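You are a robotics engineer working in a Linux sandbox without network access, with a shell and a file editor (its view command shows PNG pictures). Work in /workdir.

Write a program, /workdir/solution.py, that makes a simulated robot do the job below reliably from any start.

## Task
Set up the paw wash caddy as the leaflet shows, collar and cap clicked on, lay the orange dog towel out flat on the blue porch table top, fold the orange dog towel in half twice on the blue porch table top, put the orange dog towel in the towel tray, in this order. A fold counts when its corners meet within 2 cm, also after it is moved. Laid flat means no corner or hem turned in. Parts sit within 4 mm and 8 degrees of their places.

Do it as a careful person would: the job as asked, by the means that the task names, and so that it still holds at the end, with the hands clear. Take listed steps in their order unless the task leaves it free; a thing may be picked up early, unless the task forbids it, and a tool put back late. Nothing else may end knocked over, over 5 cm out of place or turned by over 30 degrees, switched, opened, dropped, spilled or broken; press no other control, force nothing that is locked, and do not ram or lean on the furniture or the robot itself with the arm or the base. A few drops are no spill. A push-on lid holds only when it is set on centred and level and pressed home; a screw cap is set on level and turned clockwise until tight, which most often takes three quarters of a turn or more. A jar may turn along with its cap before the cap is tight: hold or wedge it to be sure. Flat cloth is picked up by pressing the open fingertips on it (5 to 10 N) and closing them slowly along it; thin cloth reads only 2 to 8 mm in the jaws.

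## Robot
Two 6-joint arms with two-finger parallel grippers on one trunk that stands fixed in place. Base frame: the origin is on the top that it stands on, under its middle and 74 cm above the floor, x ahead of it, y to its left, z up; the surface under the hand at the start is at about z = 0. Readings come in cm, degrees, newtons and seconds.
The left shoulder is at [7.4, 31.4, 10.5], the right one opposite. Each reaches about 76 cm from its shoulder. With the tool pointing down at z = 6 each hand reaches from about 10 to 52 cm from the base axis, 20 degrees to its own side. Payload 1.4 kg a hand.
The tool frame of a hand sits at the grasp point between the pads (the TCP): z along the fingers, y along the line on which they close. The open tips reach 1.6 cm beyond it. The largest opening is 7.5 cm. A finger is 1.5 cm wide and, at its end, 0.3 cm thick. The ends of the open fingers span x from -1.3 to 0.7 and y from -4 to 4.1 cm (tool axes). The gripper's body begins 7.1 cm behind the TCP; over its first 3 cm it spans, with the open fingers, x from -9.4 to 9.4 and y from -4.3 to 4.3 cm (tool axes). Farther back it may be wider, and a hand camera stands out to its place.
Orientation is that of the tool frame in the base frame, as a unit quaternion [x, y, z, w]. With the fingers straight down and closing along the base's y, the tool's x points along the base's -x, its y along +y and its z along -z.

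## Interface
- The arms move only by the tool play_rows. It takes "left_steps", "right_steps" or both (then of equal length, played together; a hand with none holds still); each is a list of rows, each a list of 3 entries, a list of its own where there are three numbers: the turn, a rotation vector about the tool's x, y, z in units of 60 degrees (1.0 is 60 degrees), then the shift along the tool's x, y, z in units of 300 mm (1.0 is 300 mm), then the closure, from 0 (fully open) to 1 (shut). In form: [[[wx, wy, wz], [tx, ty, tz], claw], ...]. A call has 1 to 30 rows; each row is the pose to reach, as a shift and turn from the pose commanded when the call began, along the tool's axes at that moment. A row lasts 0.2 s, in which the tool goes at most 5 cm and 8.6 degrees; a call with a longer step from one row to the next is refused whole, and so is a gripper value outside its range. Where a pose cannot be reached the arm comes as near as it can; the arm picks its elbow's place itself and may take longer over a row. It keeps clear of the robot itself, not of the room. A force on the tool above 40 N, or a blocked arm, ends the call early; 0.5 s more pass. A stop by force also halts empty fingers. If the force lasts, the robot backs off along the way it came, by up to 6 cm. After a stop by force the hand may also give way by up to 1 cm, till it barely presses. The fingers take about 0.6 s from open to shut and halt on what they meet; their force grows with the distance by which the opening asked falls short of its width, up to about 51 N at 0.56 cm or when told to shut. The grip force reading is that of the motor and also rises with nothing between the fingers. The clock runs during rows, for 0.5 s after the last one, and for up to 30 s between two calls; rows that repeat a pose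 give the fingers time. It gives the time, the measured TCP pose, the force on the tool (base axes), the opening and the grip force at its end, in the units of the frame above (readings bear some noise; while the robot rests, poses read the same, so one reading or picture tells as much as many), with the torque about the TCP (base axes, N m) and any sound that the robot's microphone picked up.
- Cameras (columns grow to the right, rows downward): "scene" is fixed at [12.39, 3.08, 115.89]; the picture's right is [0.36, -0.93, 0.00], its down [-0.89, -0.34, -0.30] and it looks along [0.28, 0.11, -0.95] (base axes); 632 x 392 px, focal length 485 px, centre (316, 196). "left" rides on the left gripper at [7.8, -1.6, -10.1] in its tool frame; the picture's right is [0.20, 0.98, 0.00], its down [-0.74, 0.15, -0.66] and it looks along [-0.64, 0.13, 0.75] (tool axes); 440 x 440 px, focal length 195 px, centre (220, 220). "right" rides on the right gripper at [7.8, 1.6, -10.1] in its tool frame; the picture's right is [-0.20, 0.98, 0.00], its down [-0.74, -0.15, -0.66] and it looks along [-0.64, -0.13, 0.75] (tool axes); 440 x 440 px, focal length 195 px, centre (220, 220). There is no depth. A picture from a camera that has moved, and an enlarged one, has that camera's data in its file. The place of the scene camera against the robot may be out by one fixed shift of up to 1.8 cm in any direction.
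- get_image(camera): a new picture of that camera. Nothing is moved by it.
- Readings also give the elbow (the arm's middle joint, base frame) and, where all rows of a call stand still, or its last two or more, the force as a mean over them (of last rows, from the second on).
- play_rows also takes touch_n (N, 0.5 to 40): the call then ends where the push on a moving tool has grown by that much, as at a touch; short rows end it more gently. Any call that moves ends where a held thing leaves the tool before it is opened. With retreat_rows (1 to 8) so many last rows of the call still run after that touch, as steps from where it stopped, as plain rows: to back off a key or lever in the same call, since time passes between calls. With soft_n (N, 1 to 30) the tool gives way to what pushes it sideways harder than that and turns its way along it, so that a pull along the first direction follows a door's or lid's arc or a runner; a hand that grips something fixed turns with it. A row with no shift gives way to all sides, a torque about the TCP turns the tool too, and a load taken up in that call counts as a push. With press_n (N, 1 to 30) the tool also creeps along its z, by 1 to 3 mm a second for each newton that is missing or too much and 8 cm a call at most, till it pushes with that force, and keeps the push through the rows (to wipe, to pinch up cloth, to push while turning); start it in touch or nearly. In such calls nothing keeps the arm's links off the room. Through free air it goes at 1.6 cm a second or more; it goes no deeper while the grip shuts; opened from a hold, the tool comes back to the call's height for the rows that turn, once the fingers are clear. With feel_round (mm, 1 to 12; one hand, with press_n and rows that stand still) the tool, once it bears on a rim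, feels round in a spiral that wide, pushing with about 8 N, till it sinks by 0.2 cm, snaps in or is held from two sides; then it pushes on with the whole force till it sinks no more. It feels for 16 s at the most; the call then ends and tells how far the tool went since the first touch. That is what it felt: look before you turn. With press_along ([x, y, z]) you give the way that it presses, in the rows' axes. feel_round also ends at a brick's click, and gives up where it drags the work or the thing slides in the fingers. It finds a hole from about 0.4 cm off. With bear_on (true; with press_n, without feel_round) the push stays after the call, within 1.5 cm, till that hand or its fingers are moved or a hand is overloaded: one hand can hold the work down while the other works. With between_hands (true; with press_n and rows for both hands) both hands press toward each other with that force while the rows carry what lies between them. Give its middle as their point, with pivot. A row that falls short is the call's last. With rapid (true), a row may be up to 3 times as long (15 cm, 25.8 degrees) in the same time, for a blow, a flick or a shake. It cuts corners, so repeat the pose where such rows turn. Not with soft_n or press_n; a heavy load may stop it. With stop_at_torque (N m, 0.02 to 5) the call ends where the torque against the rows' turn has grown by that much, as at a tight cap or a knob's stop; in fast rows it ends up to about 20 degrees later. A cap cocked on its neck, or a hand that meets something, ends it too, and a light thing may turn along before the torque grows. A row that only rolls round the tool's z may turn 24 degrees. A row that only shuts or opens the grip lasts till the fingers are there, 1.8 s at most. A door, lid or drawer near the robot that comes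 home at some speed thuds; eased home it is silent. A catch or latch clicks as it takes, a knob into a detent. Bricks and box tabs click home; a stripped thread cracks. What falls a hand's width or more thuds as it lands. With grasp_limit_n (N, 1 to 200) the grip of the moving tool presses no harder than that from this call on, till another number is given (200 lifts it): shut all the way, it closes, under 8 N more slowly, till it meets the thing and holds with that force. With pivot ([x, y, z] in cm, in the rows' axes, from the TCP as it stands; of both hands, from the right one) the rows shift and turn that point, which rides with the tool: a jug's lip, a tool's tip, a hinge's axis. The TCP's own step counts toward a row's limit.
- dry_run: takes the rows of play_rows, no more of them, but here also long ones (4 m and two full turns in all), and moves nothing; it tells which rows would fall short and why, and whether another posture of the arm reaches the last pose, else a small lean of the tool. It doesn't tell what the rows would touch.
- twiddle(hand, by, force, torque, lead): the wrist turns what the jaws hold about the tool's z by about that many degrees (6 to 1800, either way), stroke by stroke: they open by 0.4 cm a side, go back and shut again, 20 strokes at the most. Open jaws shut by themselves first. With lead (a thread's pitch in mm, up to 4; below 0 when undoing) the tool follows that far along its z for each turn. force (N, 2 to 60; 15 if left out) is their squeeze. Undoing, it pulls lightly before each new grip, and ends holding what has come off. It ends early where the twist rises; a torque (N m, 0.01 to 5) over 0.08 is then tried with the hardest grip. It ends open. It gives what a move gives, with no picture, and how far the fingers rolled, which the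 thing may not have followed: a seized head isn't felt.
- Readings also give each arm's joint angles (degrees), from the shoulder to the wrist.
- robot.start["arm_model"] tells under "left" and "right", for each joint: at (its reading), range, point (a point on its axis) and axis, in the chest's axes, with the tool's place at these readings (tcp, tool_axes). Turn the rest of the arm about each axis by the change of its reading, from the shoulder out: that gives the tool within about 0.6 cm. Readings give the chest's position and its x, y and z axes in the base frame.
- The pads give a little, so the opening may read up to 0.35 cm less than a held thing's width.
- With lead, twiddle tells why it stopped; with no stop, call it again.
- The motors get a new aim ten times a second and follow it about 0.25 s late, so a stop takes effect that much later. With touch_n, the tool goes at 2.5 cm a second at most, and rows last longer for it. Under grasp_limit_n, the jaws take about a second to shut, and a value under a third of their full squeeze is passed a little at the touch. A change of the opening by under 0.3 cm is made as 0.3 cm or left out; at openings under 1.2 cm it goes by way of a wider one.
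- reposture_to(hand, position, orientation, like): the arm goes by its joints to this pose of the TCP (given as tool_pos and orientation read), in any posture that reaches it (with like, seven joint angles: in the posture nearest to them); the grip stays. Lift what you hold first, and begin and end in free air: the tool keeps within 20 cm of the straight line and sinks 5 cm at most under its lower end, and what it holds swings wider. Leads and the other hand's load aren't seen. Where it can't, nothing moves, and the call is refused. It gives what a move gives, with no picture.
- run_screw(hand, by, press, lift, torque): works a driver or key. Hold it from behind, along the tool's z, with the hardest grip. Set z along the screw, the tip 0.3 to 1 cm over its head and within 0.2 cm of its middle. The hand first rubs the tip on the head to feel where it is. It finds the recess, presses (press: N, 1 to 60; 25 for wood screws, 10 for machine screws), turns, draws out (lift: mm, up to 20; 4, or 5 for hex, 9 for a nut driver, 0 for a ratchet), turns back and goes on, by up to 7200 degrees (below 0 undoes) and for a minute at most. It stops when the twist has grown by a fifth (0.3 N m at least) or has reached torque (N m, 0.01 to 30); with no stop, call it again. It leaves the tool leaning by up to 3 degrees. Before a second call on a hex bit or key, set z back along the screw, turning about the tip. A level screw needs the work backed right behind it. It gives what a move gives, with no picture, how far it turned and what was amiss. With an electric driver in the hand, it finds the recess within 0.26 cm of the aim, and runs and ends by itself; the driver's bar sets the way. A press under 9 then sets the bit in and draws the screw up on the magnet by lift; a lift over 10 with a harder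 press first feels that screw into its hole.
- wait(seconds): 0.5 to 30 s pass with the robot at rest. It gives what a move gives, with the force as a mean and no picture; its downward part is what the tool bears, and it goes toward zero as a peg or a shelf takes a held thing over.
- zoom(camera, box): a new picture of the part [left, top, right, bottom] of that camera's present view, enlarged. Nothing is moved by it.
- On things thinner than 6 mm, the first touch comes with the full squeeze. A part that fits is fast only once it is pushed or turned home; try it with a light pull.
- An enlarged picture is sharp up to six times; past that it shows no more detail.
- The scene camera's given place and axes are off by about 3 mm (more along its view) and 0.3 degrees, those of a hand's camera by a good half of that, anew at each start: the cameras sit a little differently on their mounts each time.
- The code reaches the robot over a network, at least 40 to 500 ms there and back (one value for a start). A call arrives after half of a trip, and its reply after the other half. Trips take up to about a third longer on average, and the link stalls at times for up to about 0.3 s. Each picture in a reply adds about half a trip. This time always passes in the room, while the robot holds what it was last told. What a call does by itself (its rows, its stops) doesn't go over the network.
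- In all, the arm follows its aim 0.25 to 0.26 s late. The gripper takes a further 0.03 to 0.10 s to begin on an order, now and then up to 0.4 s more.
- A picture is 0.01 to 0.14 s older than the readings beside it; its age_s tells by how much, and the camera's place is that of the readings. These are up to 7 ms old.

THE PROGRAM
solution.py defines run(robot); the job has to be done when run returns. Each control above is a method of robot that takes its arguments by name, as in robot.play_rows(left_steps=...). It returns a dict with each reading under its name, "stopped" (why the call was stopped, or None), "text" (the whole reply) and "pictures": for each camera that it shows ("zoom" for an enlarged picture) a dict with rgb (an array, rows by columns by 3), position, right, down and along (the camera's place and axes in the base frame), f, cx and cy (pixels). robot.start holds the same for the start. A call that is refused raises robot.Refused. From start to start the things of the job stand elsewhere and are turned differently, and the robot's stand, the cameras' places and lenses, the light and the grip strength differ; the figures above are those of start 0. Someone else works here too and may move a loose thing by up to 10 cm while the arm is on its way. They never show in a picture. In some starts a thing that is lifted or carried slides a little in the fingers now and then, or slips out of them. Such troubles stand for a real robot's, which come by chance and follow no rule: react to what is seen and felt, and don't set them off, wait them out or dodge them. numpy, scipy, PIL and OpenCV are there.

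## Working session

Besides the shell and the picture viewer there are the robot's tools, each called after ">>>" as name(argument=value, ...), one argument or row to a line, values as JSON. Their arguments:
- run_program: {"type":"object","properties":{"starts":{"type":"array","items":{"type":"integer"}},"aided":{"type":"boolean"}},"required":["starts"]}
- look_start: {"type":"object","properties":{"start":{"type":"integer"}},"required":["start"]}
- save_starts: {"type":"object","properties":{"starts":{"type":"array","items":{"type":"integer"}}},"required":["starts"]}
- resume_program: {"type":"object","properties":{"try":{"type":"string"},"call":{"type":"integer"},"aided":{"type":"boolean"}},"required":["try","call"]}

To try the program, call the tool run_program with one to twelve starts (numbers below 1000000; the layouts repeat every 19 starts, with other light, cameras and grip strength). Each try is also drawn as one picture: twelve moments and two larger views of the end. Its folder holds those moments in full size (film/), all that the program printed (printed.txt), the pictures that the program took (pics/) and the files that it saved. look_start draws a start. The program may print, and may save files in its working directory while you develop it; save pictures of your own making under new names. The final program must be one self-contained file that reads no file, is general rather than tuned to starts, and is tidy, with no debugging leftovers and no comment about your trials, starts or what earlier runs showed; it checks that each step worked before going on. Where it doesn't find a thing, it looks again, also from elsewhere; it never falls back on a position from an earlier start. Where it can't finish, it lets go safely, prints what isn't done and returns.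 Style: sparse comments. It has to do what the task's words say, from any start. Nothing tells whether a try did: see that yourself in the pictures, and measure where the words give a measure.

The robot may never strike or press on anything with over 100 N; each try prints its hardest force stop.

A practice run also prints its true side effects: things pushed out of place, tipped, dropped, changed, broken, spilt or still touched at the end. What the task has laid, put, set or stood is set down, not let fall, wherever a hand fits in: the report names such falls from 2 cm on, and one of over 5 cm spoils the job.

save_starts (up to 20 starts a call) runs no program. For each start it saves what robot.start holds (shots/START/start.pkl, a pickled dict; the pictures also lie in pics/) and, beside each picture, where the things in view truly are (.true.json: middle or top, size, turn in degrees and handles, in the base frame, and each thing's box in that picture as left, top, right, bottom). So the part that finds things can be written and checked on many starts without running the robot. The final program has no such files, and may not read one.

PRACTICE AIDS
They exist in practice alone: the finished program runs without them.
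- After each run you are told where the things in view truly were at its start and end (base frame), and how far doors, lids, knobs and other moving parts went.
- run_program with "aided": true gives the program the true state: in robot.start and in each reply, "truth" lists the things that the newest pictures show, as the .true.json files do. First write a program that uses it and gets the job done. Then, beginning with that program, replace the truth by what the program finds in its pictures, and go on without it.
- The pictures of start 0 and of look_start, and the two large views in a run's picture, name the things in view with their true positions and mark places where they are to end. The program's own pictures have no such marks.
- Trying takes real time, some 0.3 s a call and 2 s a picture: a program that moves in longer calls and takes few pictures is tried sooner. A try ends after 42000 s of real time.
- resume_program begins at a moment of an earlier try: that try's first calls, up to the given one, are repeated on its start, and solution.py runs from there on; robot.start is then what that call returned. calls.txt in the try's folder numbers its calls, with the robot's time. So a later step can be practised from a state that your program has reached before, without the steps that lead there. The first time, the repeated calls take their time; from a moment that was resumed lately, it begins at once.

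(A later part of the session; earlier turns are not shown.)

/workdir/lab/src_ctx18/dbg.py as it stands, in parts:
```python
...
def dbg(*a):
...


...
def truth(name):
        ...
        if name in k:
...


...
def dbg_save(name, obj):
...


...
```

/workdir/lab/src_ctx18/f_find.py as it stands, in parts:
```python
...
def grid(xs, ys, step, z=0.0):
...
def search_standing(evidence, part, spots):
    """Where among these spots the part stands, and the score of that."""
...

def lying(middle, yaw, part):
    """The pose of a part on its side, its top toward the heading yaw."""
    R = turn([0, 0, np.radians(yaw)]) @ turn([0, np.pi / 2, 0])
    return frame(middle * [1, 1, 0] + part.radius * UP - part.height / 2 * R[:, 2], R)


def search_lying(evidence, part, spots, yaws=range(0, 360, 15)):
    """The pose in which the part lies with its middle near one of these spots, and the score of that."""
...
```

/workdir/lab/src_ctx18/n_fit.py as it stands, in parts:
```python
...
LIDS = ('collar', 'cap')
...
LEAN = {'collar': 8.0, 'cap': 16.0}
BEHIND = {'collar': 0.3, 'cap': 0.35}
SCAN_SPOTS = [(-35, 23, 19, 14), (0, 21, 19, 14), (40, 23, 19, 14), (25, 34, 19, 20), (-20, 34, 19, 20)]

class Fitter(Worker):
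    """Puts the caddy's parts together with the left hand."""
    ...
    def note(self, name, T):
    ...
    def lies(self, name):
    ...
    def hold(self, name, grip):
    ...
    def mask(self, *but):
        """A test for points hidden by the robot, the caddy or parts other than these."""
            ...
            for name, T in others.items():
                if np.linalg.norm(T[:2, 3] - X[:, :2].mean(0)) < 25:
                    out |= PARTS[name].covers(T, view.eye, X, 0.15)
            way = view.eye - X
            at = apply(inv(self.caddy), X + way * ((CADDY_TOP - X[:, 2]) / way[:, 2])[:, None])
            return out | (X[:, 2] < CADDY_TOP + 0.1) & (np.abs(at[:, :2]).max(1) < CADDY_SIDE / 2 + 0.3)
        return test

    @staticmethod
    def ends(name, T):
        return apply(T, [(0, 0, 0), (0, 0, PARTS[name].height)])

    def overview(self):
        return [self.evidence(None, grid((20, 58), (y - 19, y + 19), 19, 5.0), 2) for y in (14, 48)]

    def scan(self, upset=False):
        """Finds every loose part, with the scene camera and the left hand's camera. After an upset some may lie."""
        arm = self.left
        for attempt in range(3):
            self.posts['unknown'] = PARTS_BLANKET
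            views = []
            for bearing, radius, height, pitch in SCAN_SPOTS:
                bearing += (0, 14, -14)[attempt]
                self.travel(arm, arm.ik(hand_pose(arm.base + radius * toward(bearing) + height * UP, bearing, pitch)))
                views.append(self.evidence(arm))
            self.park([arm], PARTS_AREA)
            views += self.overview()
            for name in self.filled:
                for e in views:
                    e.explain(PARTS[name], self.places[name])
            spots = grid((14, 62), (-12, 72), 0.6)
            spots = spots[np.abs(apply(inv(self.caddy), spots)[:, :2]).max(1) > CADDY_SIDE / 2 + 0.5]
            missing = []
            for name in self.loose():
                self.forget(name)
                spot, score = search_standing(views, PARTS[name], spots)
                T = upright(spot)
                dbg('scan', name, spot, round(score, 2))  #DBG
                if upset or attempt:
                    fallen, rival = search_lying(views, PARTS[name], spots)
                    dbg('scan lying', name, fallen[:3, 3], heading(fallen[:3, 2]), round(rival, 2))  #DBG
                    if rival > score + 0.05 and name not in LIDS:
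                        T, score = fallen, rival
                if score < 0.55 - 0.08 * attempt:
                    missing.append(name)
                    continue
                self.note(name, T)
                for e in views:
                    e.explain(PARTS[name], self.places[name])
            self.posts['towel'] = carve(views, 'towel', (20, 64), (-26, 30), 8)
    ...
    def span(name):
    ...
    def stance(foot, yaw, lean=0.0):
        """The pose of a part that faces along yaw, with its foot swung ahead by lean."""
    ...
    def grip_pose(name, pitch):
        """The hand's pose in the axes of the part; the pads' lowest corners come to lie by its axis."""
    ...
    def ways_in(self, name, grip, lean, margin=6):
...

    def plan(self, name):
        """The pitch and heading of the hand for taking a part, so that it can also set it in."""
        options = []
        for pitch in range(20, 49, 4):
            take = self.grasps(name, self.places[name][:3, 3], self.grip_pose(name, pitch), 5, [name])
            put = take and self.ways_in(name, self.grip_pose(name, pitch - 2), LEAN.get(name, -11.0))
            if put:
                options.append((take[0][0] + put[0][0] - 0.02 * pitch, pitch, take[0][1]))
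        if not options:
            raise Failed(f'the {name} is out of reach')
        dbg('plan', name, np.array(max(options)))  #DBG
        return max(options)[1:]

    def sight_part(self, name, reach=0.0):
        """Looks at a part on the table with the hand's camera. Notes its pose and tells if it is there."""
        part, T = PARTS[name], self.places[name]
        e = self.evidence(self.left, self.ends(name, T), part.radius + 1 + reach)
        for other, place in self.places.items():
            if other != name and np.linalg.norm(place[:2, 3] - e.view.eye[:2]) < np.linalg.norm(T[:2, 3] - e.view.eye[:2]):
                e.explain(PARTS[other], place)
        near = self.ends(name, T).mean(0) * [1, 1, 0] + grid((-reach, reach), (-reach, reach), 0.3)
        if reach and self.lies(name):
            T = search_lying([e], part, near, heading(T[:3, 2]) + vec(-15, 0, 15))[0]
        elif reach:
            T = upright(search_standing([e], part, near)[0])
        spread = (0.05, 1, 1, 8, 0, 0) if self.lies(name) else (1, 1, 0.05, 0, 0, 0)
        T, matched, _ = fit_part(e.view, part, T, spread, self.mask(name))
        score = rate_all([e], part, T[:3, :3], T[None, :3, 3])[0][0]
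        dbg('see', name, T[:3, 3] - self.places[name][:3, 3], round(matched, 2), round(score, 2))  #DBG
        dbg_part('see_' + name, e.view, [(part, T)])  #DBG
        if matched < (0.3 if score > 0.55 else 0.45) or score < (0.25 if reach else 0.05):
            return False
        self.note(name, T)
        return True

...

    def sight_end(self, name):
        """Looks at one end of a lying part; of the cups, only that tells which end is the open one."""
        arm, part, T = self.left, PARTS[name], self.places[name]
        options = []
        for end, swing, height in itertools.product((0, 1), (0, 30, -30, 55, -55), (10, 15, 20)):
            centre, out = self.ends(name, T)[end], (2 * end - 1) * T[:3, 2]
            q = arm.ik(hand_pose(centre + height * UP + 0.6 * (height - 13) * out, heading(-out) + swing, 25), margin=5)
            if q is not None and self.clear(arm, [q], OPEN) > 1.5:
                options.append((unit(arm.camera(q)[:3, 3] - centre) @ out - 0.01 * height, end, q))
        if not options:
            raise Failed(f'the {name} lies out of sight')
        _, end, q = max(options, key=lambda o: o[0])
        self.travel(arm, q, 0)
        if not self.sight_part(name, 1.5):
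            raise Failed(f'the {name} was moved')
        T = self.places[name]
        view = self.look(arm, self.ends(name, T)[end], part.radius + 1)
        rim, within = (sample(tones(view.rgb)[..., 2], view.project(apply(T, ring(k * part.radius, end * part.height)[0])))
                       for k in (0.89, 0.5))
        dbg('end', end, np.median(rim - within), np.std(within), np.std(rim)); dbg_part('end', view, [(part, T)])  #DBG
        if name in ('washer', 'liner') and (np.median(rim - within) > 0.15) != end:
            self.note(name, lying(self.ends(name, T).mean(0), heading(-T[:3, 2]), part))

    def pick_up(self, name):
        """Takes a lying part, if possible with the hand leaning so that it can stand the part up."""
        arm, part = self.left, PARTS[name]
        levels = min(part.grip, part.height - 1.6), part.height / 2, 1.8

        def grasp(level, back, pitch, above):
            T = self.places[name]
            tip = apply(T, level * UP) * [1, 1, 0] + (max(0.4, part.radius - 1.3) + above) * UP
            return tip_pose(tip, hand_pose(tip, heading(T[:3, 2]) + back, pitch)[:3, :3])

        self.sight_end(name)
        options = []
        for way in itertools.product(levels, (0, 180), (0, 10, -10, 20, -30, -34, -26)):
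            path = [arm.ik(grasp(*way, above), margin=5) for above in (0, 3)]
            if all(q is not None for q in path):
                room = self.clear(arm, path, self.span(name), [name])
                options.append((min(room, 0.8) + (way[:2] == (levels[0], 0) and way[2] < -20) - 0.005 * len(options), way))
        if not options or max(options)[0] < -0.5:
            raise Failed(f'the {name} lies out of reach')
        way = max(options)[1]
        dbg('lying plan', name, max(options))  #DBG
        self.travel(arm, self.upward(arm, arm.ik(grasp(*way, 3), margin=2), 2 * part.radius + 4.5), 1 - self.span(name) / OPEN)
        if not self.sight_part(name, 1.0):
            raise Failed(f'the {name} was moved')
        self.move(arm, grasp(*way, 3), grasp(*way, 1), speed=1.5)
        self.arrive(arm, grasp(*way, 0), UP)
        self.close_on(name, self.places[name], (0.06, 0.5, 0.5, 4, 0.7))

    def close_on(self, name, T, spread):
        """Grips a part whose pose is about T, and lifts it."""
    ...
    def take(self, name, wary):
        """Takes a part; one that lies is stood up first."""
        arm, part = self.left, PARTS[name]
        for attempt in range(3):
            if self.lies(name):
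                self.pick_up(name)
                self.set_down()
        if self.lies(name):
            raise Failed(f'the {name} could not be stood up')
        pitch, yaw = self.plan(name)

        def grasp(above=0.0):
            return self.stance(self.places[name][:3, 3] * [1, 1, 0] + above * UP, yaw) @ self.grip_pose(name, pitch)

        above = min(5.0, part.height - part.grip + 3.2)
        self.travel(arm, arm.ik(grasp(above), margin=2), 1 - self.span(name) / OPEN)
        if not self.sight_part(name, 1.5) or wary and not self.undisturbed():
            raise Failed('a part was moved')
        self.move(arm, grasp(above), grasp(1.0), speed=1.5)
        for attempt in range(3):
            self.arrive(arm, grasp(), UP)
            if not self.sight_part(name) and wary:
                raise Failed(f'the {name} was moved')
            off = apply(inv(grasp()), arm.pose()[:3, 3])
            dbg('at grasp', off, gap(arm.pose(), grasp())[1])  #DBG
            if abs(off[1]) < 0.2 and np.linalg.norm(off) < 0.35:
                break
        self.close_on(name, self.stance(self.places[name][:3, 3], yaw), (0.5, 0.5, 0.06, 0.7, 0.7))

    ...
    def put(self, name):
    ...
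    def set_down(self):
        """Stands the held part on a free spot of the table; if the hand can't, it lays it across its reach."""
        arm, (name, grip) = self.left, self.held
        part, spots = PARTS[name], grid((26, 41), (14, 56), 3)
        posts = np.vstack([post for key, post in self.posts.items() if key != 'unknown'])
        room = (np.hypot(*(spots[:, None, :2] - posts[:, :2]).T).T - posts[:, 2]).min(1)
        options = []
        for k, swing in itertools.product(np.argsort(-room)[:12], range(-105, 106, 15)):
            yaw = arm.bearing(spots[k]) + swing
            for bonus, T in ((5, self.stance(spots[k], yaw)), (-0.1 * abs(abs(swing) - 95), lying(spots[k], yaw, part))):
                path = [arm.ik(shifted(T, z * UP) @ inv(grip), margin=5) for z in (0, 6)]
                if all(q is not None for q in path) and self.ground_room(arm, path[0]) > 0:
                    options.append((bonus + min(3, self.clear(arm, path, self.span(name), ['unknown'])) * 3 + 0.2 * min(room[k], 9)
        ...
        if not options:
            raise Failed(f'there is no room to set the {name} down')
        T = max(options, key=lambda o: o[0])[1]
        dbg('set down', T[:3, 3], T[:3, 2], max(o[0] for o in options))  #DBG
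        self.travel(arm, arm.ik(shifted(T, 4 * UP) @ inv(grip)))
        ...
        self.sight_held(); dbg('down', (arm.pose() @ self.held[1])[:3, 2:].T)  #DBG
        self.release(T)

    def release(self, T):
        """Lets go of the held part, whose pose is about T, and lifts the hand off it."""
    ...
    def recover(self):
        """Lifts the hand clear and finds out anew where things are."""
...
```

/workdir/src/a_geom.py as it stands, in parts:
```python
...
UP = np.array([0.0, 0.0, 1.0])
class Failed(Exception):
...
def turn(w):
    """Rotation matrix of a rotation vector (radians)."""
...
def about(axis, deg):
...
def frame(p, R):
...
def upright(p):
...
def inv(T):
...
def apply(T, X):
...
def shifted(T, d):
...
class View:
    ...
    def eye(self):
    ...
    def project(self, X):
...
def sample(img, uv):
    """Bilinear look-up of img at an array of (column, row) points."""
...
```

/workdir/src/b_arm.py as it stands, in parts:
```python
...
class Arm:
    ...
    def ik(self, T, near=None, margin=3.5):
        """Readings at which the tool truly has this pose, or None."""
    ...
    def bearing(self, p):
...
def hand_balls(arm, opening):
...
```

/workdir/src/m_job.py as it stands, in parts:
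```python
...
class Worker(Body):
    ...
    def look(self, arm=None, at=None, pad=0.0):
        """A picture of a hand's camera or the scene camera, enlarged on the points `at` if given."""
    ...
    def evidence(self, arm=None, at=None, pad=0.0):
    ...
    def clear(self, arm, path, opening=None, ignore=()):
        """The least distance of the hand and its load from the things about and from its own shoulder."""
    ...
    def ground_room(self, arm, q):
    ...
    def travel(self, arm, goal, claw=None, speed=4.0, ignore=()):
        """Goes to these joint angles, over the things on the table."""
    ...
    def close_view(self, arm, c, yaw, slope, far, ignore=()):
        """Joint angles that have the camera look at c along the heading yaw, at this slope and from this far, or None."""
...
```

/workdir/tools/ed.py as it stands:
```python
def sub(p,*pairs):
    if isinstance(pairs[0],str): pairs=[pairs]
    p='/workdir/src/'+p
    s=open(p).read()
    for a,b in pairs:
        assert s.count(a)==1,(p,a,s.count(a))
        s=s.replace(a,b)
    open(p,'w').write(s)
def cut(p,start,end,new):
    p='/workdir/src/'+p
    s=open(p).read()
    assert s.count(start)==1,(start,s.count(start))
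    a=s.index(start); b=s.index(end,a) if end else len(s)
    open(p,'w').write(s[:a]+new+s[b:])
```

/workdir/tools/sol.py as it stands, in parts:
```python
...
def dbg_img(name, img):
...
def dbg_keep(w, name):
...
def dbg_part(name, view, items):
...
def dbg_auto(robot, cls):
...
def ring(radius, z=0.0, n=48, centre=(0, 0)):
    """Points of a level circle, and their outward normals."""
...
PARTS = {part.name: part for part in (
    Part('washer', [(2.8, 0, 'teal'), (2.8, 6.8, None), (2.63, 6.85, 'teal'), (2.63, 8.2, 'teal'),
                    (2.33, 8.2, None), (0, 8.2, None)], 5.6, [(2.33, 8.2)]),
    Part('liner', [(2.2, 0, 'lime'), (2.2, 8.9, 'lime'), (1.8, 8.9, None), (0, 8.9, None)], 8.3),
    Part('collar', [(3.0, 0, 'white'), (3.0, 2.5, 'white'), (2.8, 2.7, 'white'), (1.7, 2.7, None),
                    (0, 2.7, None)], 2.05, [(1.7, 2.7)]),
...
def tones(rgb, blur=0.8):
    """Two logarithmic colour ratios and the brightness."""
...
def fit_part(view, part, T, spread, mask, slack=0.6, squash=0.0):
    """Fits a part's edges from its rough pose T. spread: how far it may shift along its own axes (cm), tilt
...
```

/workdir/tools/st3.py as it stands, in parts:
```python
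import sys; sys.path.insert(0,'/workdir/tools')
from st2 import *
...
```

```bash
cd /workdir && cat >> src/dbg.py <<'E'


def dbg_round(w, arm, views, c, inward, name):
    t = truth('dog towel')
    dbg('views', name, len(views))
    dbg_save('round_' + name, dict(views=[(0, 0, cv2.imencode('.png', v.rgb)[1], v.T, v.f, v.c) for v in views], c=c, inward=inward,
                                   C=t and np.array(t['own_corners'])))
E
ls runs/143_start146 | sed -n '1,400p' | grep -E "ck_|cap|failed" | tr '\n' ' '; grep -n "cap" runs/143_start146/log.txt | cut -c1-170 | head -24; ls runs/062_start104 | grep -E "ck_|collar|failed" | tr '\n' ' '; ls runs/062_start106 | grep ck_
```

```text
ck_failed_252.pkl ck_failed_323.pkl ck_failed_388.pkl ck_failed_432.pkl ck_failed_472.pkl ck_failed_521.pkl ck_failed_572.pkl d0238_see_cap.jpg d0244_see_cap.jpg d0246_see_cap.jpg d0248_gripped_cap.jpg d0250_held_cap.jpg d0252_failed.jpg d0272_see_cap.jpg d0275_see_cap.jpg d0277_see_cap.jpg d0279_gripped_cap.jpg d0281_held_cap.jpg d0283_held_cap.jpg d0286_held_cap.jpg d0291_held_cap.jpg d0294_held_cap.jpg d0299_held_cap.jpg d0302_held_cap.jpg d0307_held_cap.jpg d0310_held_cap.jpg d0313_held_cap.jpg d0316_held_cap.jpg d0321_held_cap.jpg d0323_failed.jpg d0328_held_cap.jpg d0330_held_cap.jpg d0332_held_cap.jpg d0336_see_cap.jpg d0339_see_cap.jpg d0341_gripped_cap.jpg d0343_held_cap.jpg d0345_held_cap.jpg d0348_held_cap.jpg d0351_held_cap.jpg d0356_held_cap.jpg d0359_held_cap.jpg d0364_held_cap.jpg d0367_held_cap.jpg d0370_held_cap.jpg d0373_held_cap.jpg d0378_held_cap.jpg d0381_held_cap.jpg d0386_held_cap.jpg d0388_failed.jpg d0393_held_cap.jpg d0396_held_cap.jpg d0399_held_cap.jpg d0402_held_cap.jpg d0407_held_cap.jpg d0410_held_cap.jpg d0413_held_cap.jpg d0418_held_cap.jpg d0421_held_cap.jpg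 d0424_held_cap.jpg d0427_held_cap.jpg d0430_held_cap.jpg d0432_failed.jpg d0437_held_cap.jpg d0440_held_cap.jpg d0445_held_cap.jpg d0448_held_cap.jpg d0453_held_cap.jpg d0456_held_cap.jpg d0459_held_cap.jpg d0464_held_cap.jpg d0467_held_cap.jpg d0470_held_cap.jpg d0472_failed.jpg d0477_held_cap.jpg d0479_held_cap.jpg d0481_held_cap.jpg d0485_see_cap.jpg d0488_see_cap.jpg d0490_see_cap.jpg d0492_gripped_cap.jpg d0494_held_cap.jpg d0496_held_cap.jpg d0499_held_cap.jpg d0502_held_cap.jpg d0505_held_cap.jpg d0508_held_cap.jpg d0513_held_cap.jpg d0516_held_cap.jpg d0519_held_cap.jpg d0521_failed.jpg d0526_held_cap.jpg d0529_held_cap.jpg d0534_held_cap.jpg d0537_held_cap.jpg d0542_held_cap.jpg d0545_held_cap.jpg d0548_held_cap.jpg d0551_held_cap.jpg d0554_held_cap.jpg d0559_held_cap.jpg d0562_held_cap.jpg d0565_held_cap.jpg d0570_held_cap.jpg d0572_failed.jpg d0574_held_cap.jpg d0576_held_cap.jpg d0578_held_cap.jpg 41:[45 t=64 r=82] scan cap [31.58 53.67  0.  ] 0.9
204:[236 t=310 r=509] plan cap [ 2.6  20.   42.76]
206:[238 t=316 r=514] see cap [-0.41 -0.51  0.  ] 1.0 0.84
207:[244 t=321 r=522] see cap [0.24 0.22 0.04] 0.98 0.68
209:[246 t=323 r=525] see cap [-0.01 -0.03  0.02] 0.98 0.67
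213:[250 t=327 r=533] held cap [-0.01  0.01 -0.  ] [ 0.21 -0.01] [0.14 0.13 0.02] true [2.3  4.11 2.55]
216:[251 t=328 r=535] FAILED cap the left hand was stopped on its way: stopped in row 1 (left hand): the held thing left the tool; the commanded pose is now the measured 
225:[270 t=354 r=564] scan cap [28.27 48.02  0.  ] 0.56
226:[270 t=354 r=564] scan lying cap [26.82 45.22  1.3 ] 69.0 0.67
227:[270 t=354 r=565] plan cap [ 2.6  20.   38.95]
229:[272 t=359 r=570] see cap [-0.11 -0.68  0.04] 1.0 0.44
230:[275 t=363 r=574] see cap [-0.08  0.19  0.03] 0.76 0.52
232:[277 t=366 r=577] see cap [ 0.01 -0.02  0.03] 0.8 0.52
236:[281 t=370 r=583] held cap [ 0.01  0.   -0.  ] [-0.38  0.02] [0.93 0.83 0.38] true [0.18 0.33 0.18]
238:[283 t=374 r=591] held cap [ 0.3   0.03 -0.36] [ 1.6  -0.06] [0.74 0.81 0.42] true [ 0.45 -0.02 -0.09]
240:[286 t=377 r=597] held cap [-0.01  0.02  0.01] [ 0.82 -0.02] [0.85 0.87 0.53] true [ 0.48 -0.01 -0.06]
246:[291 t=384 r=614] held cap [-0.09  0.    0.03] [-0.38  0.01] [0.87 0.97 0.33] true [ 0.4  -0.04 -0.27]
248:[294 t=389 r=626] held cap [0.02 0.01 0.  ] [-0.18  0.02] [0.86 0.87 0.56] true [ 0.51 -0.02 -0.06]
254:[299 t=396 r=643] held cap [-0.01  0.   -0.01] [0.16 0.03] [1.   0.93 0.41] true [ 0.46  0.06 -0.26]
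256:[302 t=402 r=656] held cap [0.02 0.   0.01] [-0.19  0.03] [0.98 0.92 0.33] true [ 0.5   0.01 -0.03]
262:[307 t=409 r=674] held cap [-0.01  0.   -0.01] [0.27 0.03] [0.93 0.93 0.27] true [ 0.41  0.2  -0.31]
264:[310 t=414 r=686] held cap [ 0.01 -0.    0.01] [0.12 0.02] [0.95 0.92 0.52] true [0.45 0.   0.08]
267:[313 t=418 r=692] held cap [ 0.01 -0.01  0.  ] [0.3  0.04] [0.93 0.92 0.47] true [ 0.43 -0.05 -0.05]
270:[316 t=421 r=700] held cap [-0. -0.  0.] [0.54 0.03] [0.93 0.92 0.48] true [ 0.53 -0.08 -0.1 ]
ck_failed_135.pkl ck_failed_169.pkl ck_failed_189.pkl ck_failed_209.pkl ck_failed_229.pkl ck_failed_249.pkl ck_failed_269.pkl d0121_see_collar.jpg d0127_see_collar.jpg d0129_see_collar.jpg d0131_gripped_collar.jpg d0133_held_collar.jpg d0135_failed.jpg d0168_see_collar.jpg d0169_failed.jpg d0188_see_collar.jpg d0189_failed.jpg d0208_see_collar.jpg d0209_failed.jpg d0228_see_collar.jpg d0229_failed.jpg d0248_see_collar.jpg d0249_failed.jpg d0268_see_collar.jpg d0269_failed.jpg ck_failed_172.pkl
ck_failed_194.pkl
ck_failed_215.pkl
ck_failed_236.pkl
ck_failed_257.pkl
ck_failed_278.pkl
ck_failed_299.pkl
ck_failed_48.pkl
```

```bash
cd /workdir && A=runs/143_start146; B=runs/062_start104; python3 tools/mont.py v/a.png 4 0.6 $A/d0238_see_cap.jpg $A/d0272_see_cap.jpg $A/d0275_see_cap.jpg $A/d0336_see_cap.jpg $B/d0121_see_collar.jpg $B/d0127_see_collar.jpg $B/d0168_see_collar.jpg $B/d0169_failed.jpg
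```

```text
(no output)
```

View /workdir/v/a.png

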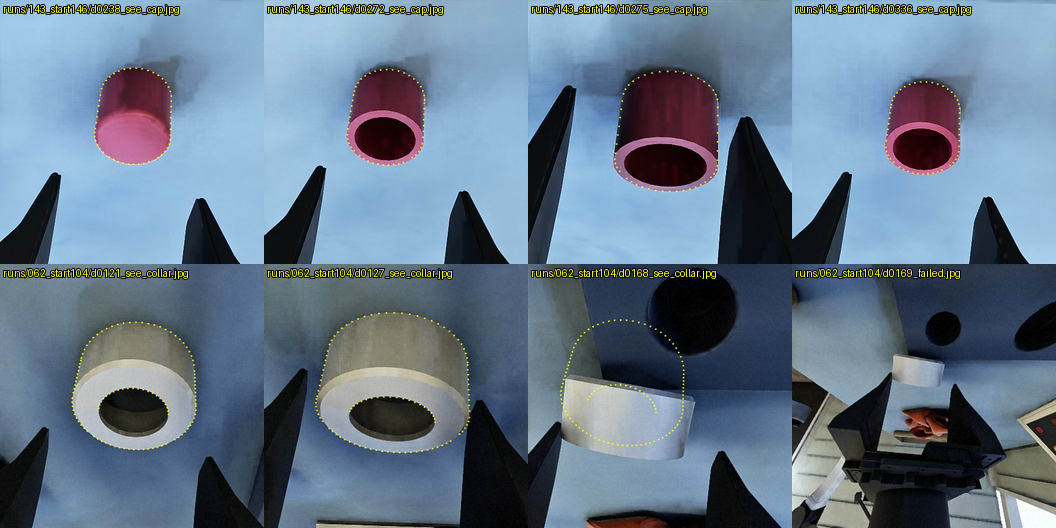

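```bash
cd /workdir && cat > /tmp/e.py <<'E'
import sys; sys.path.insert(0,'/workdir/tools')
from ed import *
sub('f_find.py',
('''def lying(middle, yaw, part):
    """The pose of a part on its side, its top toward the heading yaw."""
    R = turn([0, 0, np.radians(yaw)]) @ turn([0, np.pi / 2, 0])
    return frame(middle * [1, 1, 0] + part.radius * UP - part.height / 2 * R[:, 2], R)
''','''def lying(middle, yaw, part, tipped=90):
    """The pose of a part on the table, its top tipped toward the heading yaw."""
    R = turn([0, 0, np.radians(yaw)]) @ turn([0, np.radians(tipped), 0])
    return frame(middle * [1, 1, 0] + np.abs(R[2]) @ [part.radius, 0, part.height / 2] * UP - part.height / 2 * R[:, 2], R)
'''))
sub('n_fit.py',
("SCAN_SPOTS = [","""# For hollow parts: a radius on the wall of the open end, and one within it.
MOUTHS = {'washer': (2.49, 1.4), 'liner': (1.96, 1.1), 'collar': (2.82, 2.25), 'cap': (1.16, 0.65)}
SCAN_SPOTS = ["""),
("if rival > score + 0.05 and name not in LIDS:","if rival > score + 0.05:"),
('''    def plan(self, name):
        """The pitch and heading of the hand for taking a part, so that it can also set it in."""''',
'''    def plan(self, name, upended):
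        """The pitch and heading of the hand for taking a part, so that it can also set it in, or else tip it over."""'''),
("""            put = take and self.ways_in(name, self.grip_pose(name, pitch - 2), LEAN.get(name, -11.0))
            if put:
                options.append((take[0][0] + put[0][0] - 0.02 * pitch, pitch, take[0][1]))
""","""            put = take and self.ways_in(name, self.grip_pose(name, pitch - 2), LEAN.get(name, -11.0))
            if put or take and upended:
                options.append((take[0][0] + (0.15 * pitch if upended else put[0][0] - 0.02 * pitch), pitch, take[0][1]))
"""),
("""    def sight_part(self, name, reach=0.0):
""",'''    def fit_loose(self, view, name, T):
        """A part on the table as it shows near the pose T, and the share of its edges that matched."""
        spread = (0.05, 1, 1, 8, 0, 0) if T[2, 2] < 0.5 else (1, 1, 0.05, 0, 0, 0)
        return fit_part(view, PARTS[name], T, spread, self.mask(name))[:2]

    def sight_part(self, name, reach=0.0):
'''),
("""        spread = (0.05, 1, 1, 8, 0, 0) if self.lies(name) else (1, 1, 0.05, 0, 0, 0)
        T, matched, _ = fit_part(e.view, part, T, spread, self.mask(name))
""","""        T, matched = self.fit_loose(e.view, name, T)
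"""),
('''    def sight_end(self, name):
        """Looks at one end of a lying part; of the cups, only that tells which end is the open one."""''',
'''    @staticmethod
    def is_open(view, name, T, end):
        """Tells if that end of a hollow part shows a dark mouth."""
        rim, within = (sample(tones(view.rgb)[..., 2], view.project(apply(T, ring(r, end * PARTS[name].height)[0])))
                       for r in MOUTHS[name])
        dbg('end', end, np.percentile(rim - within, [10, 30, 50, 70, 90]), np.std(within), np.std(rim)); dbg_part('end%d' % (view.eye[1] * 10), view, [(PARTS[name], T)])  #DBG
        return np.median(rim - within) > 0.15

    def sight_lid(self, name):
        """Finds out from near by how a lid has come to rest. Tells if it stands on its head."""
        arm, part = self.left, PARTS[name]
        middle, views = self.ends(name, self.places[name]).mean(0), []
        for swing, slope, far in ((0, 85, 20), (50, 60, 18), (-50, 60, 18), (0, 55, 17), (25, 45, 20), (-25, 45, 20), (0, 55, 26)):
            q = self.close_view(arm, middle, arm.bearing(middle) + swing, slope, far) if len(views) < 3 else None
            if q is not None:
                self.travel(arm, q, 0)
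                views.append(self.evidence(arm, middle, part.radius + 4))
        if not views:
            raise Failed(f'the {name} lies out of sight')
        near = middle * [1, 1, 0] + grid((-4, 4), (-4, 4), 0.4)
        fallen = self.ends(name, search_lying(views, part, near)[0]).mean(0)
        guesses = [upright(search_standing(views, part, near)[0])] + [lying(fallen, yaw, part) for yaw in range(0, 360, 15)]
        fits = [[self.fit_loose(e.view, name, T) for e in views] for T in guesses]
        dbg('lid', name, len(views), np.array([np.mean([f[1] for f in fit]) for fit in fits]), truth(name))  #DBG
        poses = [T for T, _ in max(fits, key=lambda fit: sum(matched for _, matched in fit))]
        self.note(name, poses[-1])
        return not self.lies(name) and np.mean([self.is_open(e.view, name, T, 1) for e, T in zip(views, poses)]) > 0.5

    def sight_end(self, name):
        """Looks at one end of a lying part; of the hollow ones, only that tells which end is the open one."""'''),
("""        rim, within = (sample(tones(view.rgb)[..., 2], view.project(apply(T, ring(k * part.radius, end * part.height)[0])))
                       for k in (0.89, 0.5))
        dbg('end', end, np.median(rim - within), np.std(within), np.std(rim)); dbg_part('end', view, [(part, T)])  #DBG
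        if name in ('washer', 'liner') and (np.median(rim - within) > 0.15) != end:
""","""        if name in MOUTHS and self.is_open(view, name, T, end) != (end != (name in LIDS)):
"""),
("""        levels = min(part.grip, part.height - 1.6), part.height / 2, 1.8
""","""        levels = [0.4 * part.height] if name in LIDS else [min(part.grip, part.height - 1.6), part.height / 2, 1.8]
"""),
("(0, 10, -10, 20, -30, -34, -26)):","(0, 10, -10, 20, -30, -34, -26, 36)):"),
("""                options.append((min(room, 0.8) + (way[:2] == (levels[0], 0) and way[2] < -20) - 0.005 * len(options), way))
""","""                stands = way[0] == levels[0] and (way[2] > 30 and name in LIDS if way[1] else way[2] < -20)
                options.append((min(room, 0.8) + stands - 0.005 * len(options), way))
"""),
("""        self.close_on(name, self.places[name], (0.06, 0.5, 0.5, 4, 0.7))
""","""        self.close_on(name, self.places[name] @ frame(0, about(UP, way[1])), (0.06, 0.5, 0.5, 4, 0.7))
"""),
('''        """Takes a part; one that lies is stood up first."""
        arm, part = self.left, PARTS[name]
        for attempt in range(3):
            if self.lies(name):
                self.pick_up(name)
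                self.set_down()
        if self.lies(name):
            raise Failed(f'the {name} could not be stood up')
        pitch, yaw = self.plan(name)
''','''        """Takes a part; one that has fallen over is stood up first, a quarter turn at a time."""
        for attempt in range(5):
            upended = name in LIDS and (self.lies(name) or not wary) and self.sight_lid(name)
            if self.lies(name):
                self.pick_up(name)
            else:
                self.take_standing(name, wary, upended)
                if not upended:
                    return
                self.hold(name, self.held[1] @ lying(np.zeros(3), 0, PARTS[name], 180))
            self.set_down()
            wary = False
        raise Failed(f'the {name} could not be stood up')

    def take_standing(self, name, wary, upended):
        arm, part = self.left, PARTS[name]
        pitch, yaw = self.plan(name, upended)
'''),
('''if the hand can't, it lays it across its reach."""''','''if the hand can't, it lays it across its reach.
        A lid may be let go aslant, as it settles by itself."""'''),
("""        options = []
        for k, swing in itertools.product(np.argsort(-room)[:12], range(-105, 106, 15)):
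            yaw = arm.bearing(spots[k]) + swing
            for bonus, T in ((5, self.stance(spots[k], yaw)), (-0.1 * abs(abs(swing) - 95), lying(spots[k], yaw, part))):
                path = [arm.ik(shifted(T, z * UP) @ inv(grip), margin=5) for z in (0, 6)]
                if all(q is not None for q in path) and self.ground_room(arm, path[0]) > 0:
                    options.append((bonus + min(3, self.clear(arm, path, self.span(name), ['unknown'])) * 3 + 0.2 * min(room[k], 9)
                                    - 0.005 * abs(swing), T))
""","""        centres, radii = hand_balls(arm, arm.opening)
        options = []
        for rest, slant in itertools.product((0, 90, -90, 180), (0, 12, -12, 24, -24) if name in LIDS else (0,)):
            low = apply(lying(spots[0], 0, part, rest + slant) @ inv(grip), centres)[:, 2] - radii
            if (low < np.interp(centres[:, 2], [-6, 0], [0.6, 0])).any() or rest and abs(slant) > 12:
                continue
            for k, swing in itertools.product(np.argsort(-room)[:12], range(-105, 106, 15)):
                T, settled = (lying(spots[k], arm.bearing(spots[k]) + swing, part, tipped) for tipped in (rest + slant, rest))
                path = [arm.ik(shifted(T, z * UP) @ inv(grip), margin=5) for z in (0, 6)]
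                if all(q is not None for q in path):
                    gain = {0: 5, 180: -12}.get(rest, -0.1 * abs(abs(swing) - 90) * (name not in LIDS)) - 0.02 * abs(slant)
                    options.append((gain + min(3, self.clear(arm, path, self.span(name), ['unknown'])) * 3 + 0.2 * min(room[k], 9)
                                    - 0.005 * abs(swing), T, settled))
"""),
("        T = max(options, key=lambda o: o[0])[1]\n","        _, T, settled = max(options, key=lambda o: o[0])\n"),
("        self.release(T)\n","        self.release(settled)\n"),
)
E
python3 /tmp/e.py && cat > lab/drop.py <<'E'
def run(robot):
    w = dbg_auto(robot, Folder)
    w.__dict__.setdefault('done', [])
    name = [n for n in PARTS if n not in w.filled][0]
    for attempt in range(3):
        try:
            w.recover()
            if not w.held:
                w.take(name, False)
            dbg_keep(w, 'taken')
            w.put(name)
            print('put', name)
            break
        except Failed as why:
            dbg('FAILED', why); print(why); dbg_img('failed', w.look(w.left).rgb); dbg_keep(w, 'failed')
E
python3 tools/build.py lab/drop.py; grep -n "FAILED" runs/062_start106/log.txt | head -4 | cut -c1-200
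```

```text
2989 lines
45:[47 t=78 r=107] FAILED washer a part was moved
160:[171 t=262 r=434] FAILED soap the left hand was stopped on its way: stopped in row 8 (left hand): the held thing left the tool; the commanded pose is now the measured one
180:[193 t=301 r=474] FAILED soap the soap lies out of reach
200:[214 t=340 r=518] FAILED soap the soap lies out of reach
```

>>> resume_program(
  try="143_start146",
  call=252,
  aided=true,
)

```text
start 146: the program ran to its end; ended at 510 s after 109 calls; force stops 0; side effects: none; picture: runs/144_start146/film.png
truly, at the start (base frame, cm): paw washer middle [35.0, 18.2, 4.1], turned -166.0 degrees; paw soap middle [34.2, 9.9, 5.0], turned 145.0 degrees; paw balm stick middle [25.1, 20.5, 3.8], turned -127.0 degrees; mud brush middle [39.0, 36.3, 3.5], turned 163.0 degrees; bristle liner middle [32.5, 31.2, 4.5], turned 99.0 degrees; splash collar middle [31.5, 44.2, 1.4], turned -4.0 degrees; balm cap middle [32.3, 52.9, 1.1], turned -130.0 degrees; orange dog towel middle [40.1, -4.9, 2.1], its own corners [[45.3, -5.2, 0.3], [49.5, 2.1, 0.3], [46.1, -5.8, 2.7], [35.3, -22.7, 0.3]], 29% lying open; blue porch table top top [57.5, 0.0, 0.0], turned -180.0 degrees; tray top [40.0, -35.0, 0.4], turned -90.0 degrees; towel tray middle [40.0, -35.0, 1.5], turned -90.0 degrees; paw wash caddy middle [50.0, 29.5, 1.5], turned -90.0 degrees
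truly, at the end (base frame, cm): paw washer middle [53.3, 32.7, 4.6], turned -104.0 degrees; paw soap middle [54.3, 25.2, 5.5], turned 174.0 degrees; paw balm stick middle [46.3, 25.0, 4.3], turned -137.0 degrees; mud brush middle [45.5, 32.7, 4.0], turned 157.0 degrees; bristle liner middle [53.3, 32.8, 5.4], turned 88.0 degrees; splash collar middle [53.3, 32.7, 8.9], turned -31.0 degrees; balm cap middle [46.3, 25.0, 7.5], turned -47.0 degrees; orange dog towel middle [40.1, -4.9, 2.1], its own corners [[45.3, -5.2, 0.3], [49.5, 2.1, 0.3], [46.1, -5.8, 2.7], [35.3, -22.7, 0.3]], 29% lying open; blue porch table top top [57.5, 0.0, 0.0], turned -180.0 degrees; tray top [40.0, -35.0, 0.4], turned -90.0 degrees; paw wash caddy middle [50.2, 29.5, 1.5], turned -89.0 degrees; towel tray middle [40.0, -35.0, 1.5], turned -90.0 degrees; leaflet middle [76.1, 27.3, 13.3], turned -79.0 degrees
put cap
```

```bash
cd /workdir && grep -v "travel\|\] in \|press\|hover\|seat " runs/144_start146/log.txt | cut -c1-230 | head -50; A=runs/144_start146; python3 tools/mont.py v/a.png 6 0.45 $(ls $A/*end*.jpg $A/*gripped*.jpg $A/*held*.jpg | sort | head -18)
```

```text
[252 t=0 r=324] resumed 143_start146/ck_failed_252.pkl 0.0
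[257 t=337 r=330] moved? caddy None 0.76
[270 t=355 r=344] scan cap [28.28 48.    0.  ] 0.56
[270 t=355 r=344] scan lying cap [26.82 45.22  1.3 ] 69.0 0.66
[276 t=367 r=355] lid cap 3 [0.67 0.28 0.25 0.21 0.25 0.21 0.29 0.23 0.16 0.19 0.21 0.17 0.18 0.15 0.12 0.09 0.13 0.27 0.24 0.22 0.18 0.18 0.24 0.19 0.19] {'name': 'balm cap', 'centre': [28.9, 47.0, 1.1], 'size': [2.6, 2.6, 2.1], 
[276 t=367 r=355] end 1 [-0.01  0.22  0.72  1.38  1.64] 0.579286 0.7914364
[276 t=367 r=355] end 1 [1.57 1.68 1.81 1.98 2.1 ] 0.17907906 0.034407504
[276 t=367 r=355] end 1 [1.7  1.82 1.87 1.9  1.94] 0.09325723 0.027013043
[276 t=367 r=356] plan cap [ 8.7  48.   38.47]
[278 t=373 r=361] see cap [-0.17 -0.32 -0.12] 0.96 0.66
[281 t=377 r=365] see cap [0.72 0.78 0.03] 0.73 0.36
[281 t=377 r=365] at grasp [ 0.92 -0.17 -0.7 ] 0.7830777097046124
[283 t=380 r=367] see cap [-0.09 -0.07 -0.01] 0.75 0.76
[283 t=380 r=367] at grasp [ 0.03 -0.01  0.07] 0.4913959938020492
[284 t=382 r=369] grip 2.46 2.5135642904730178 29.0
[285 t=382 r=369] gripped [0.15 0.22 0.01] [0.11 0.03] 0.9 -1.5 [ 0.52  0.68 -0.09]
[287 t=384 r=371] held cap [-0.02  0.   -0.  ] [ 0.45 -0.  ] [0.9 0.9 0.9] true [0.69 0.81 0.1 ]
[287 t=384 r=374] set down [25.82 48.01  1.71] [ 0.18 -0.96 -0.21] 10.26
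[289 t=392 r=384] held cap [ 0.3  -0.01 -0.04] [-3.    0.02] [0.81 0.89 0.53] true [-0.27  0.01 -0.44]
[291 t=395 r=388] held cap [-0.02 -0.01  0.01] [0.68 0.03] [0.83 0.86 0.75] true [-0.25  0.01 -0.53]
[293 t=396 r=389] held cap [-0. -0.  0.] [0.12 0.03] [0.86 0.86 0.75] true [-0.34 -0.   -0.49]
[293 t=396 r=390] down [[ 0.17 -0.96 -0.21]
 [25.89 48.05  1.84]]
[301 t=411 r=401] lid cap 3 [0.26 0.2  0.24 0.23 0.13 0.13 0.33 0.57 0.58 0.56 0.11 0.09 0.13 0.21 0.3  0.23 0.11 0.11 0.43 0.64 0.63 0.64 0.12 0.1  0.12] {'name': 'balm cap', 'centre': [27.2, 47.8, 1.3], 'size': [2.6, 2.6, 2.1], 
[303 t=418 r=407] see cap [ 0.16 -0.12  0.03] 1.0 0.84
[304 t=418 r=407] end 1 [-0.08 -0.01  0.07  0.16  0.27] 0.03972948 0.15332334
[304 t=418 r=408] lying plan cap (1.7950000000000002, (np.float64(0.8400000000000001), 0, -30))
[307 t=427 r=414] see cap [-0.17 -0.07 -0.01] 1.0 0.85
[310 t=432 r=418] grip 2.54 2.5135642904730178 30.8
[311 t=432 r=419] gripped [ 0.09  0.14 -0.01] [ 10.49 -79.51] 0.98 -0.1 [-0.24  0.03 -0.01]
[313 t=434 r=422] held cap [ 0.02 -0.   -0.  ] [-0.51 -0.01] [0.98 0.97 0.97] true [0.02 0.04 0.06]
[313 t=434 r=426] set down [25.87 55.83  0.27] [0.13 0.16 0.98] 15.56
[316 t=446 r=437] held cap [-0.01  0.    0.  ] [ 0.22 -0.02] [1.   1.   0.23] true [-0.36 -0.16 -0.17]
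[318 t=449 r=439] held cap [0.02 0.   0.01] [-0.66 -0.02] [1.   1.   0.29] true [-0.11  0.1   0.17]
[320 t=450 r=442] held cap [0. 0. 0.] [ 0.02 -0.03] [1.   1.   0.26] true [-0.14  0.09  0.11]
[320 t=450 r=442] down [[ 0.13  0.16  0.98]
 [25.9  55.76  0.39]]
[328 t=466 r=455] lid cap 3 [0.66 0.26 0.27 0.18 0.17 0.14 0.17 0.18 0.23 0.2  0.14 0.16 0.18 0.22 0.23 0.16 0.13 0.15 0.18 0.19 0.17 0.16 0.17 0.18 0.22] {'name': 'balm cap', 'centre': [26.7, 55.3, 1.1], 'size': [2.6, 2.6, 2.1], 
[328 t=466 r=455] end 1 [-0.32 -0.12 -0.04 -0.02  0.01] 0.0351254 0.11786494
[328 t=466 r=455] end 1 [-0.17 -0.15 -0.09 -0.05  0.02] 0.012612455 0.06984118
[328 t=466 r=455] end 1 [-0.09 -0.06 -0.04 -0.02  0.01] 0.03425873 0.047385596
[328 t=466 r=456] plan cap [ 2.6  20.   52.55]
[330 t=472 r=460] see cap [ 0.25 -0.09  0.03] 1.0 0.85
[333 t=476 r=463] see cap [-0.18  0.14  0.02] 1.0 0.79
[333 t=476 r=463] at grasp [-0.1  -0.25 -0.22] 0.34124474462935284
[335 t=479 r=464] see cap [-0.01 -0.04  0.01] 1.0 0.76
[335 t=479 r=464] at grasp [ 0.06 -0.07  0.  ] 0.3433120825592192
[336 t=481 r=466] grip 2.48 2.5135642904730178 29.2
[337 t=481 r=466] gripped [ 0.11 -0.09  0.01] [ 0.01 -0.03] 1.0 -0.1 [-0.09  0.13  0.02]
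[339 t=482 r=469] held cap [ 0.01 -0.   -0.  ] [0.07 0.  ] [0.97 0.97 0.44] true [0.07 0.29 0.21]
```

View /workdir/v/a.png

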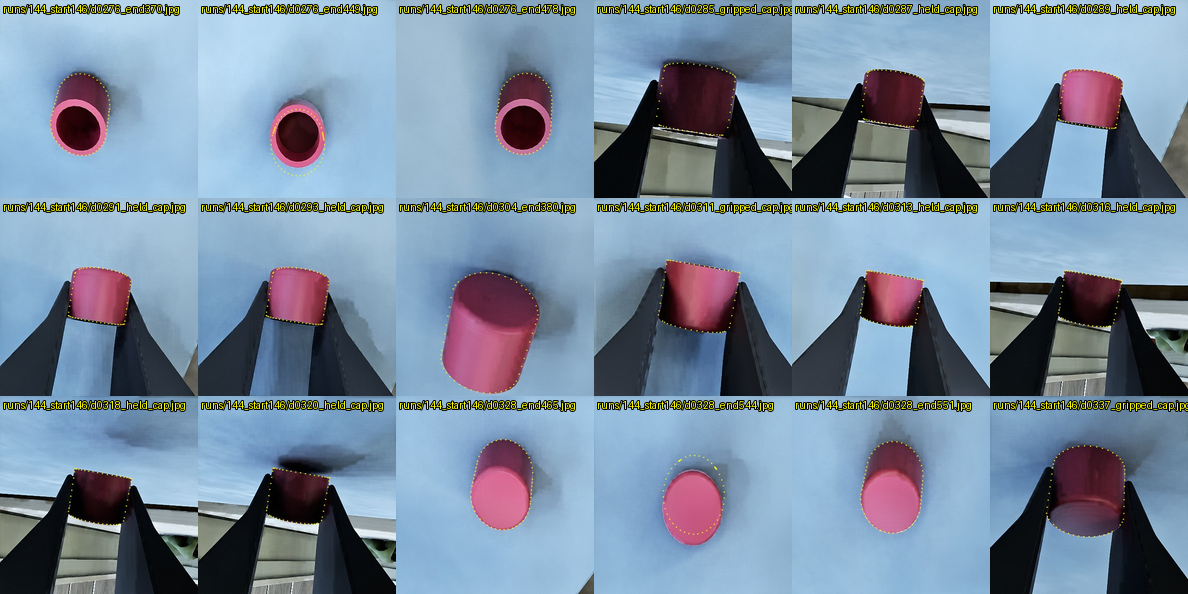

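```bash
cd /workdir && cat > /tmp/e.py <<'E'
import sys; sys.path.insert(0,'/workdir/tools')
from ed import *
sub('n_fit.py',
("def fit_loose(self, view, name, T):","def fit_loose(self, view, name, T, slack=0.6):"),
("T, spread, self.mask(name))[:2]","T, spread, self.mask(name), slack)[:2]"),
("[[self.fit_loose(e.view, name, T) for e","[[self.fit_loose(e.view, name, T, 1.2) for e"))
E
python3 /tmp/e.py; cat > lab/drop2.py <<'E'
def run(robot):
    """stands the collar on its head on purpose, then recovers"""
    w = dbg_auto(robot, Folder)
    name = [n for n in PARTS if n not in w.filled][0]
    real, count = Fitter.is_open, [0]
    def lie(view, name, T, end):
        count[0] += 1
        return real(view, name, T, end) != (abs(T[2, 2]) < 0.5 and not flipped)
    flipped = []
    Fitter.is_open = staticmethod(lie)
    take = Fitter.take_standing
    def ts(self, name, wary, upended):
        flipped.append(1); dbg('UPENDED', upended); dbg_keep(self, 'standing')
        return take(self, name, wary, upended)
    Fitter.take_standing = ts
    for attempt in range(4):
        try:
            w.recover()
            if not w.held:
                w.take(name, False)
            w.put(name)
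            print('put', name)
            break
        except Failed as why:
            dbg('FAILED', why); print(why); dbg_img('failed', w.look(w.left).rgb); dbg_keep(w, 'failed')
E
python3 tools/build.py lab/drop2.py
```

```text
2999 lines
```

```bash
cd /workdir && ls && wc -l src/*.py && cat lab/drop2.py && cat lab/drop.py && ls runs 2>/dev/null | tail -5
```

```text
lab
pics
queue.txt
runs
shots
solution.py
src
start0
tools
v
   147 src/a_geom.py
   267 src/b_arm.py
    59 src/c_edges.py
   167 src/d_caddy.py
   174 src/dbg.py
   132 src/e_parts.py
   163 src/f_find.py
   148 src/g_towel.py
   106 src/h_stack.py
   302 src/m_job.py
   562 src/n_fit.py
   220 src/p_cloth.py
   189 src/q_spread.py
   278 src/r_fold.py
    29 src/s_run.py
  2943 total
def run(robot):
    """stands the collar on its head on purpose, then recovers"""
    w = dbg_auto(robot, Folder)
    name = [n for n in PARTS if n not in w.filled][0]
    real, count = Fitter.is_open, [0]
    def lie(view, name, T, end):
        count[0] += 1
        return real(view, name, T, end) != (abs(T[2, 2]) < 0.5 and not flipped)
    flipped = []
    Fitter.is_open = staticmethod(lie)
    take = Fitter.take_standing
    def ts(self, name, wary, upended):
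        flipped.append(1); dbg('UPENDED', upended); dbg_keep(self, 'standing')
        return take(self, name, wary, upended)
    Fitter.take_standing = ts
    for attempt in range(4):
        try:
            w.recover()
            if not w.held:
                w.take(name, False)
            w.put(name)
            print('put', name)
            break
        except Failed as why:
            dbg('FAILED', why); print(why); dbg_img('failed', w.look(w.left).rgb); dbg_keep(w, 'failed')
def run(robot):
    w = dbg_auto(robot, Folder)
    w.__dict__.setdefault('done', [])
    name = [n for n in PARTS if n not in w.filled][0]
    for attempt in range(3):
        try:
            w.recover()
            if not w.held:
                w.take(name, False)
            dbg_keep(w, 'taken')
            w.put(name)
            print('put', name)
            break
        except Failed as why:
            dbg('FAILED', why); print(why); dbg_img('failed', w.look(w.left).rgb); dbg_keep(w, 'failed')
143_start150
143_start151
143_start152
143_start153
144_start146
```

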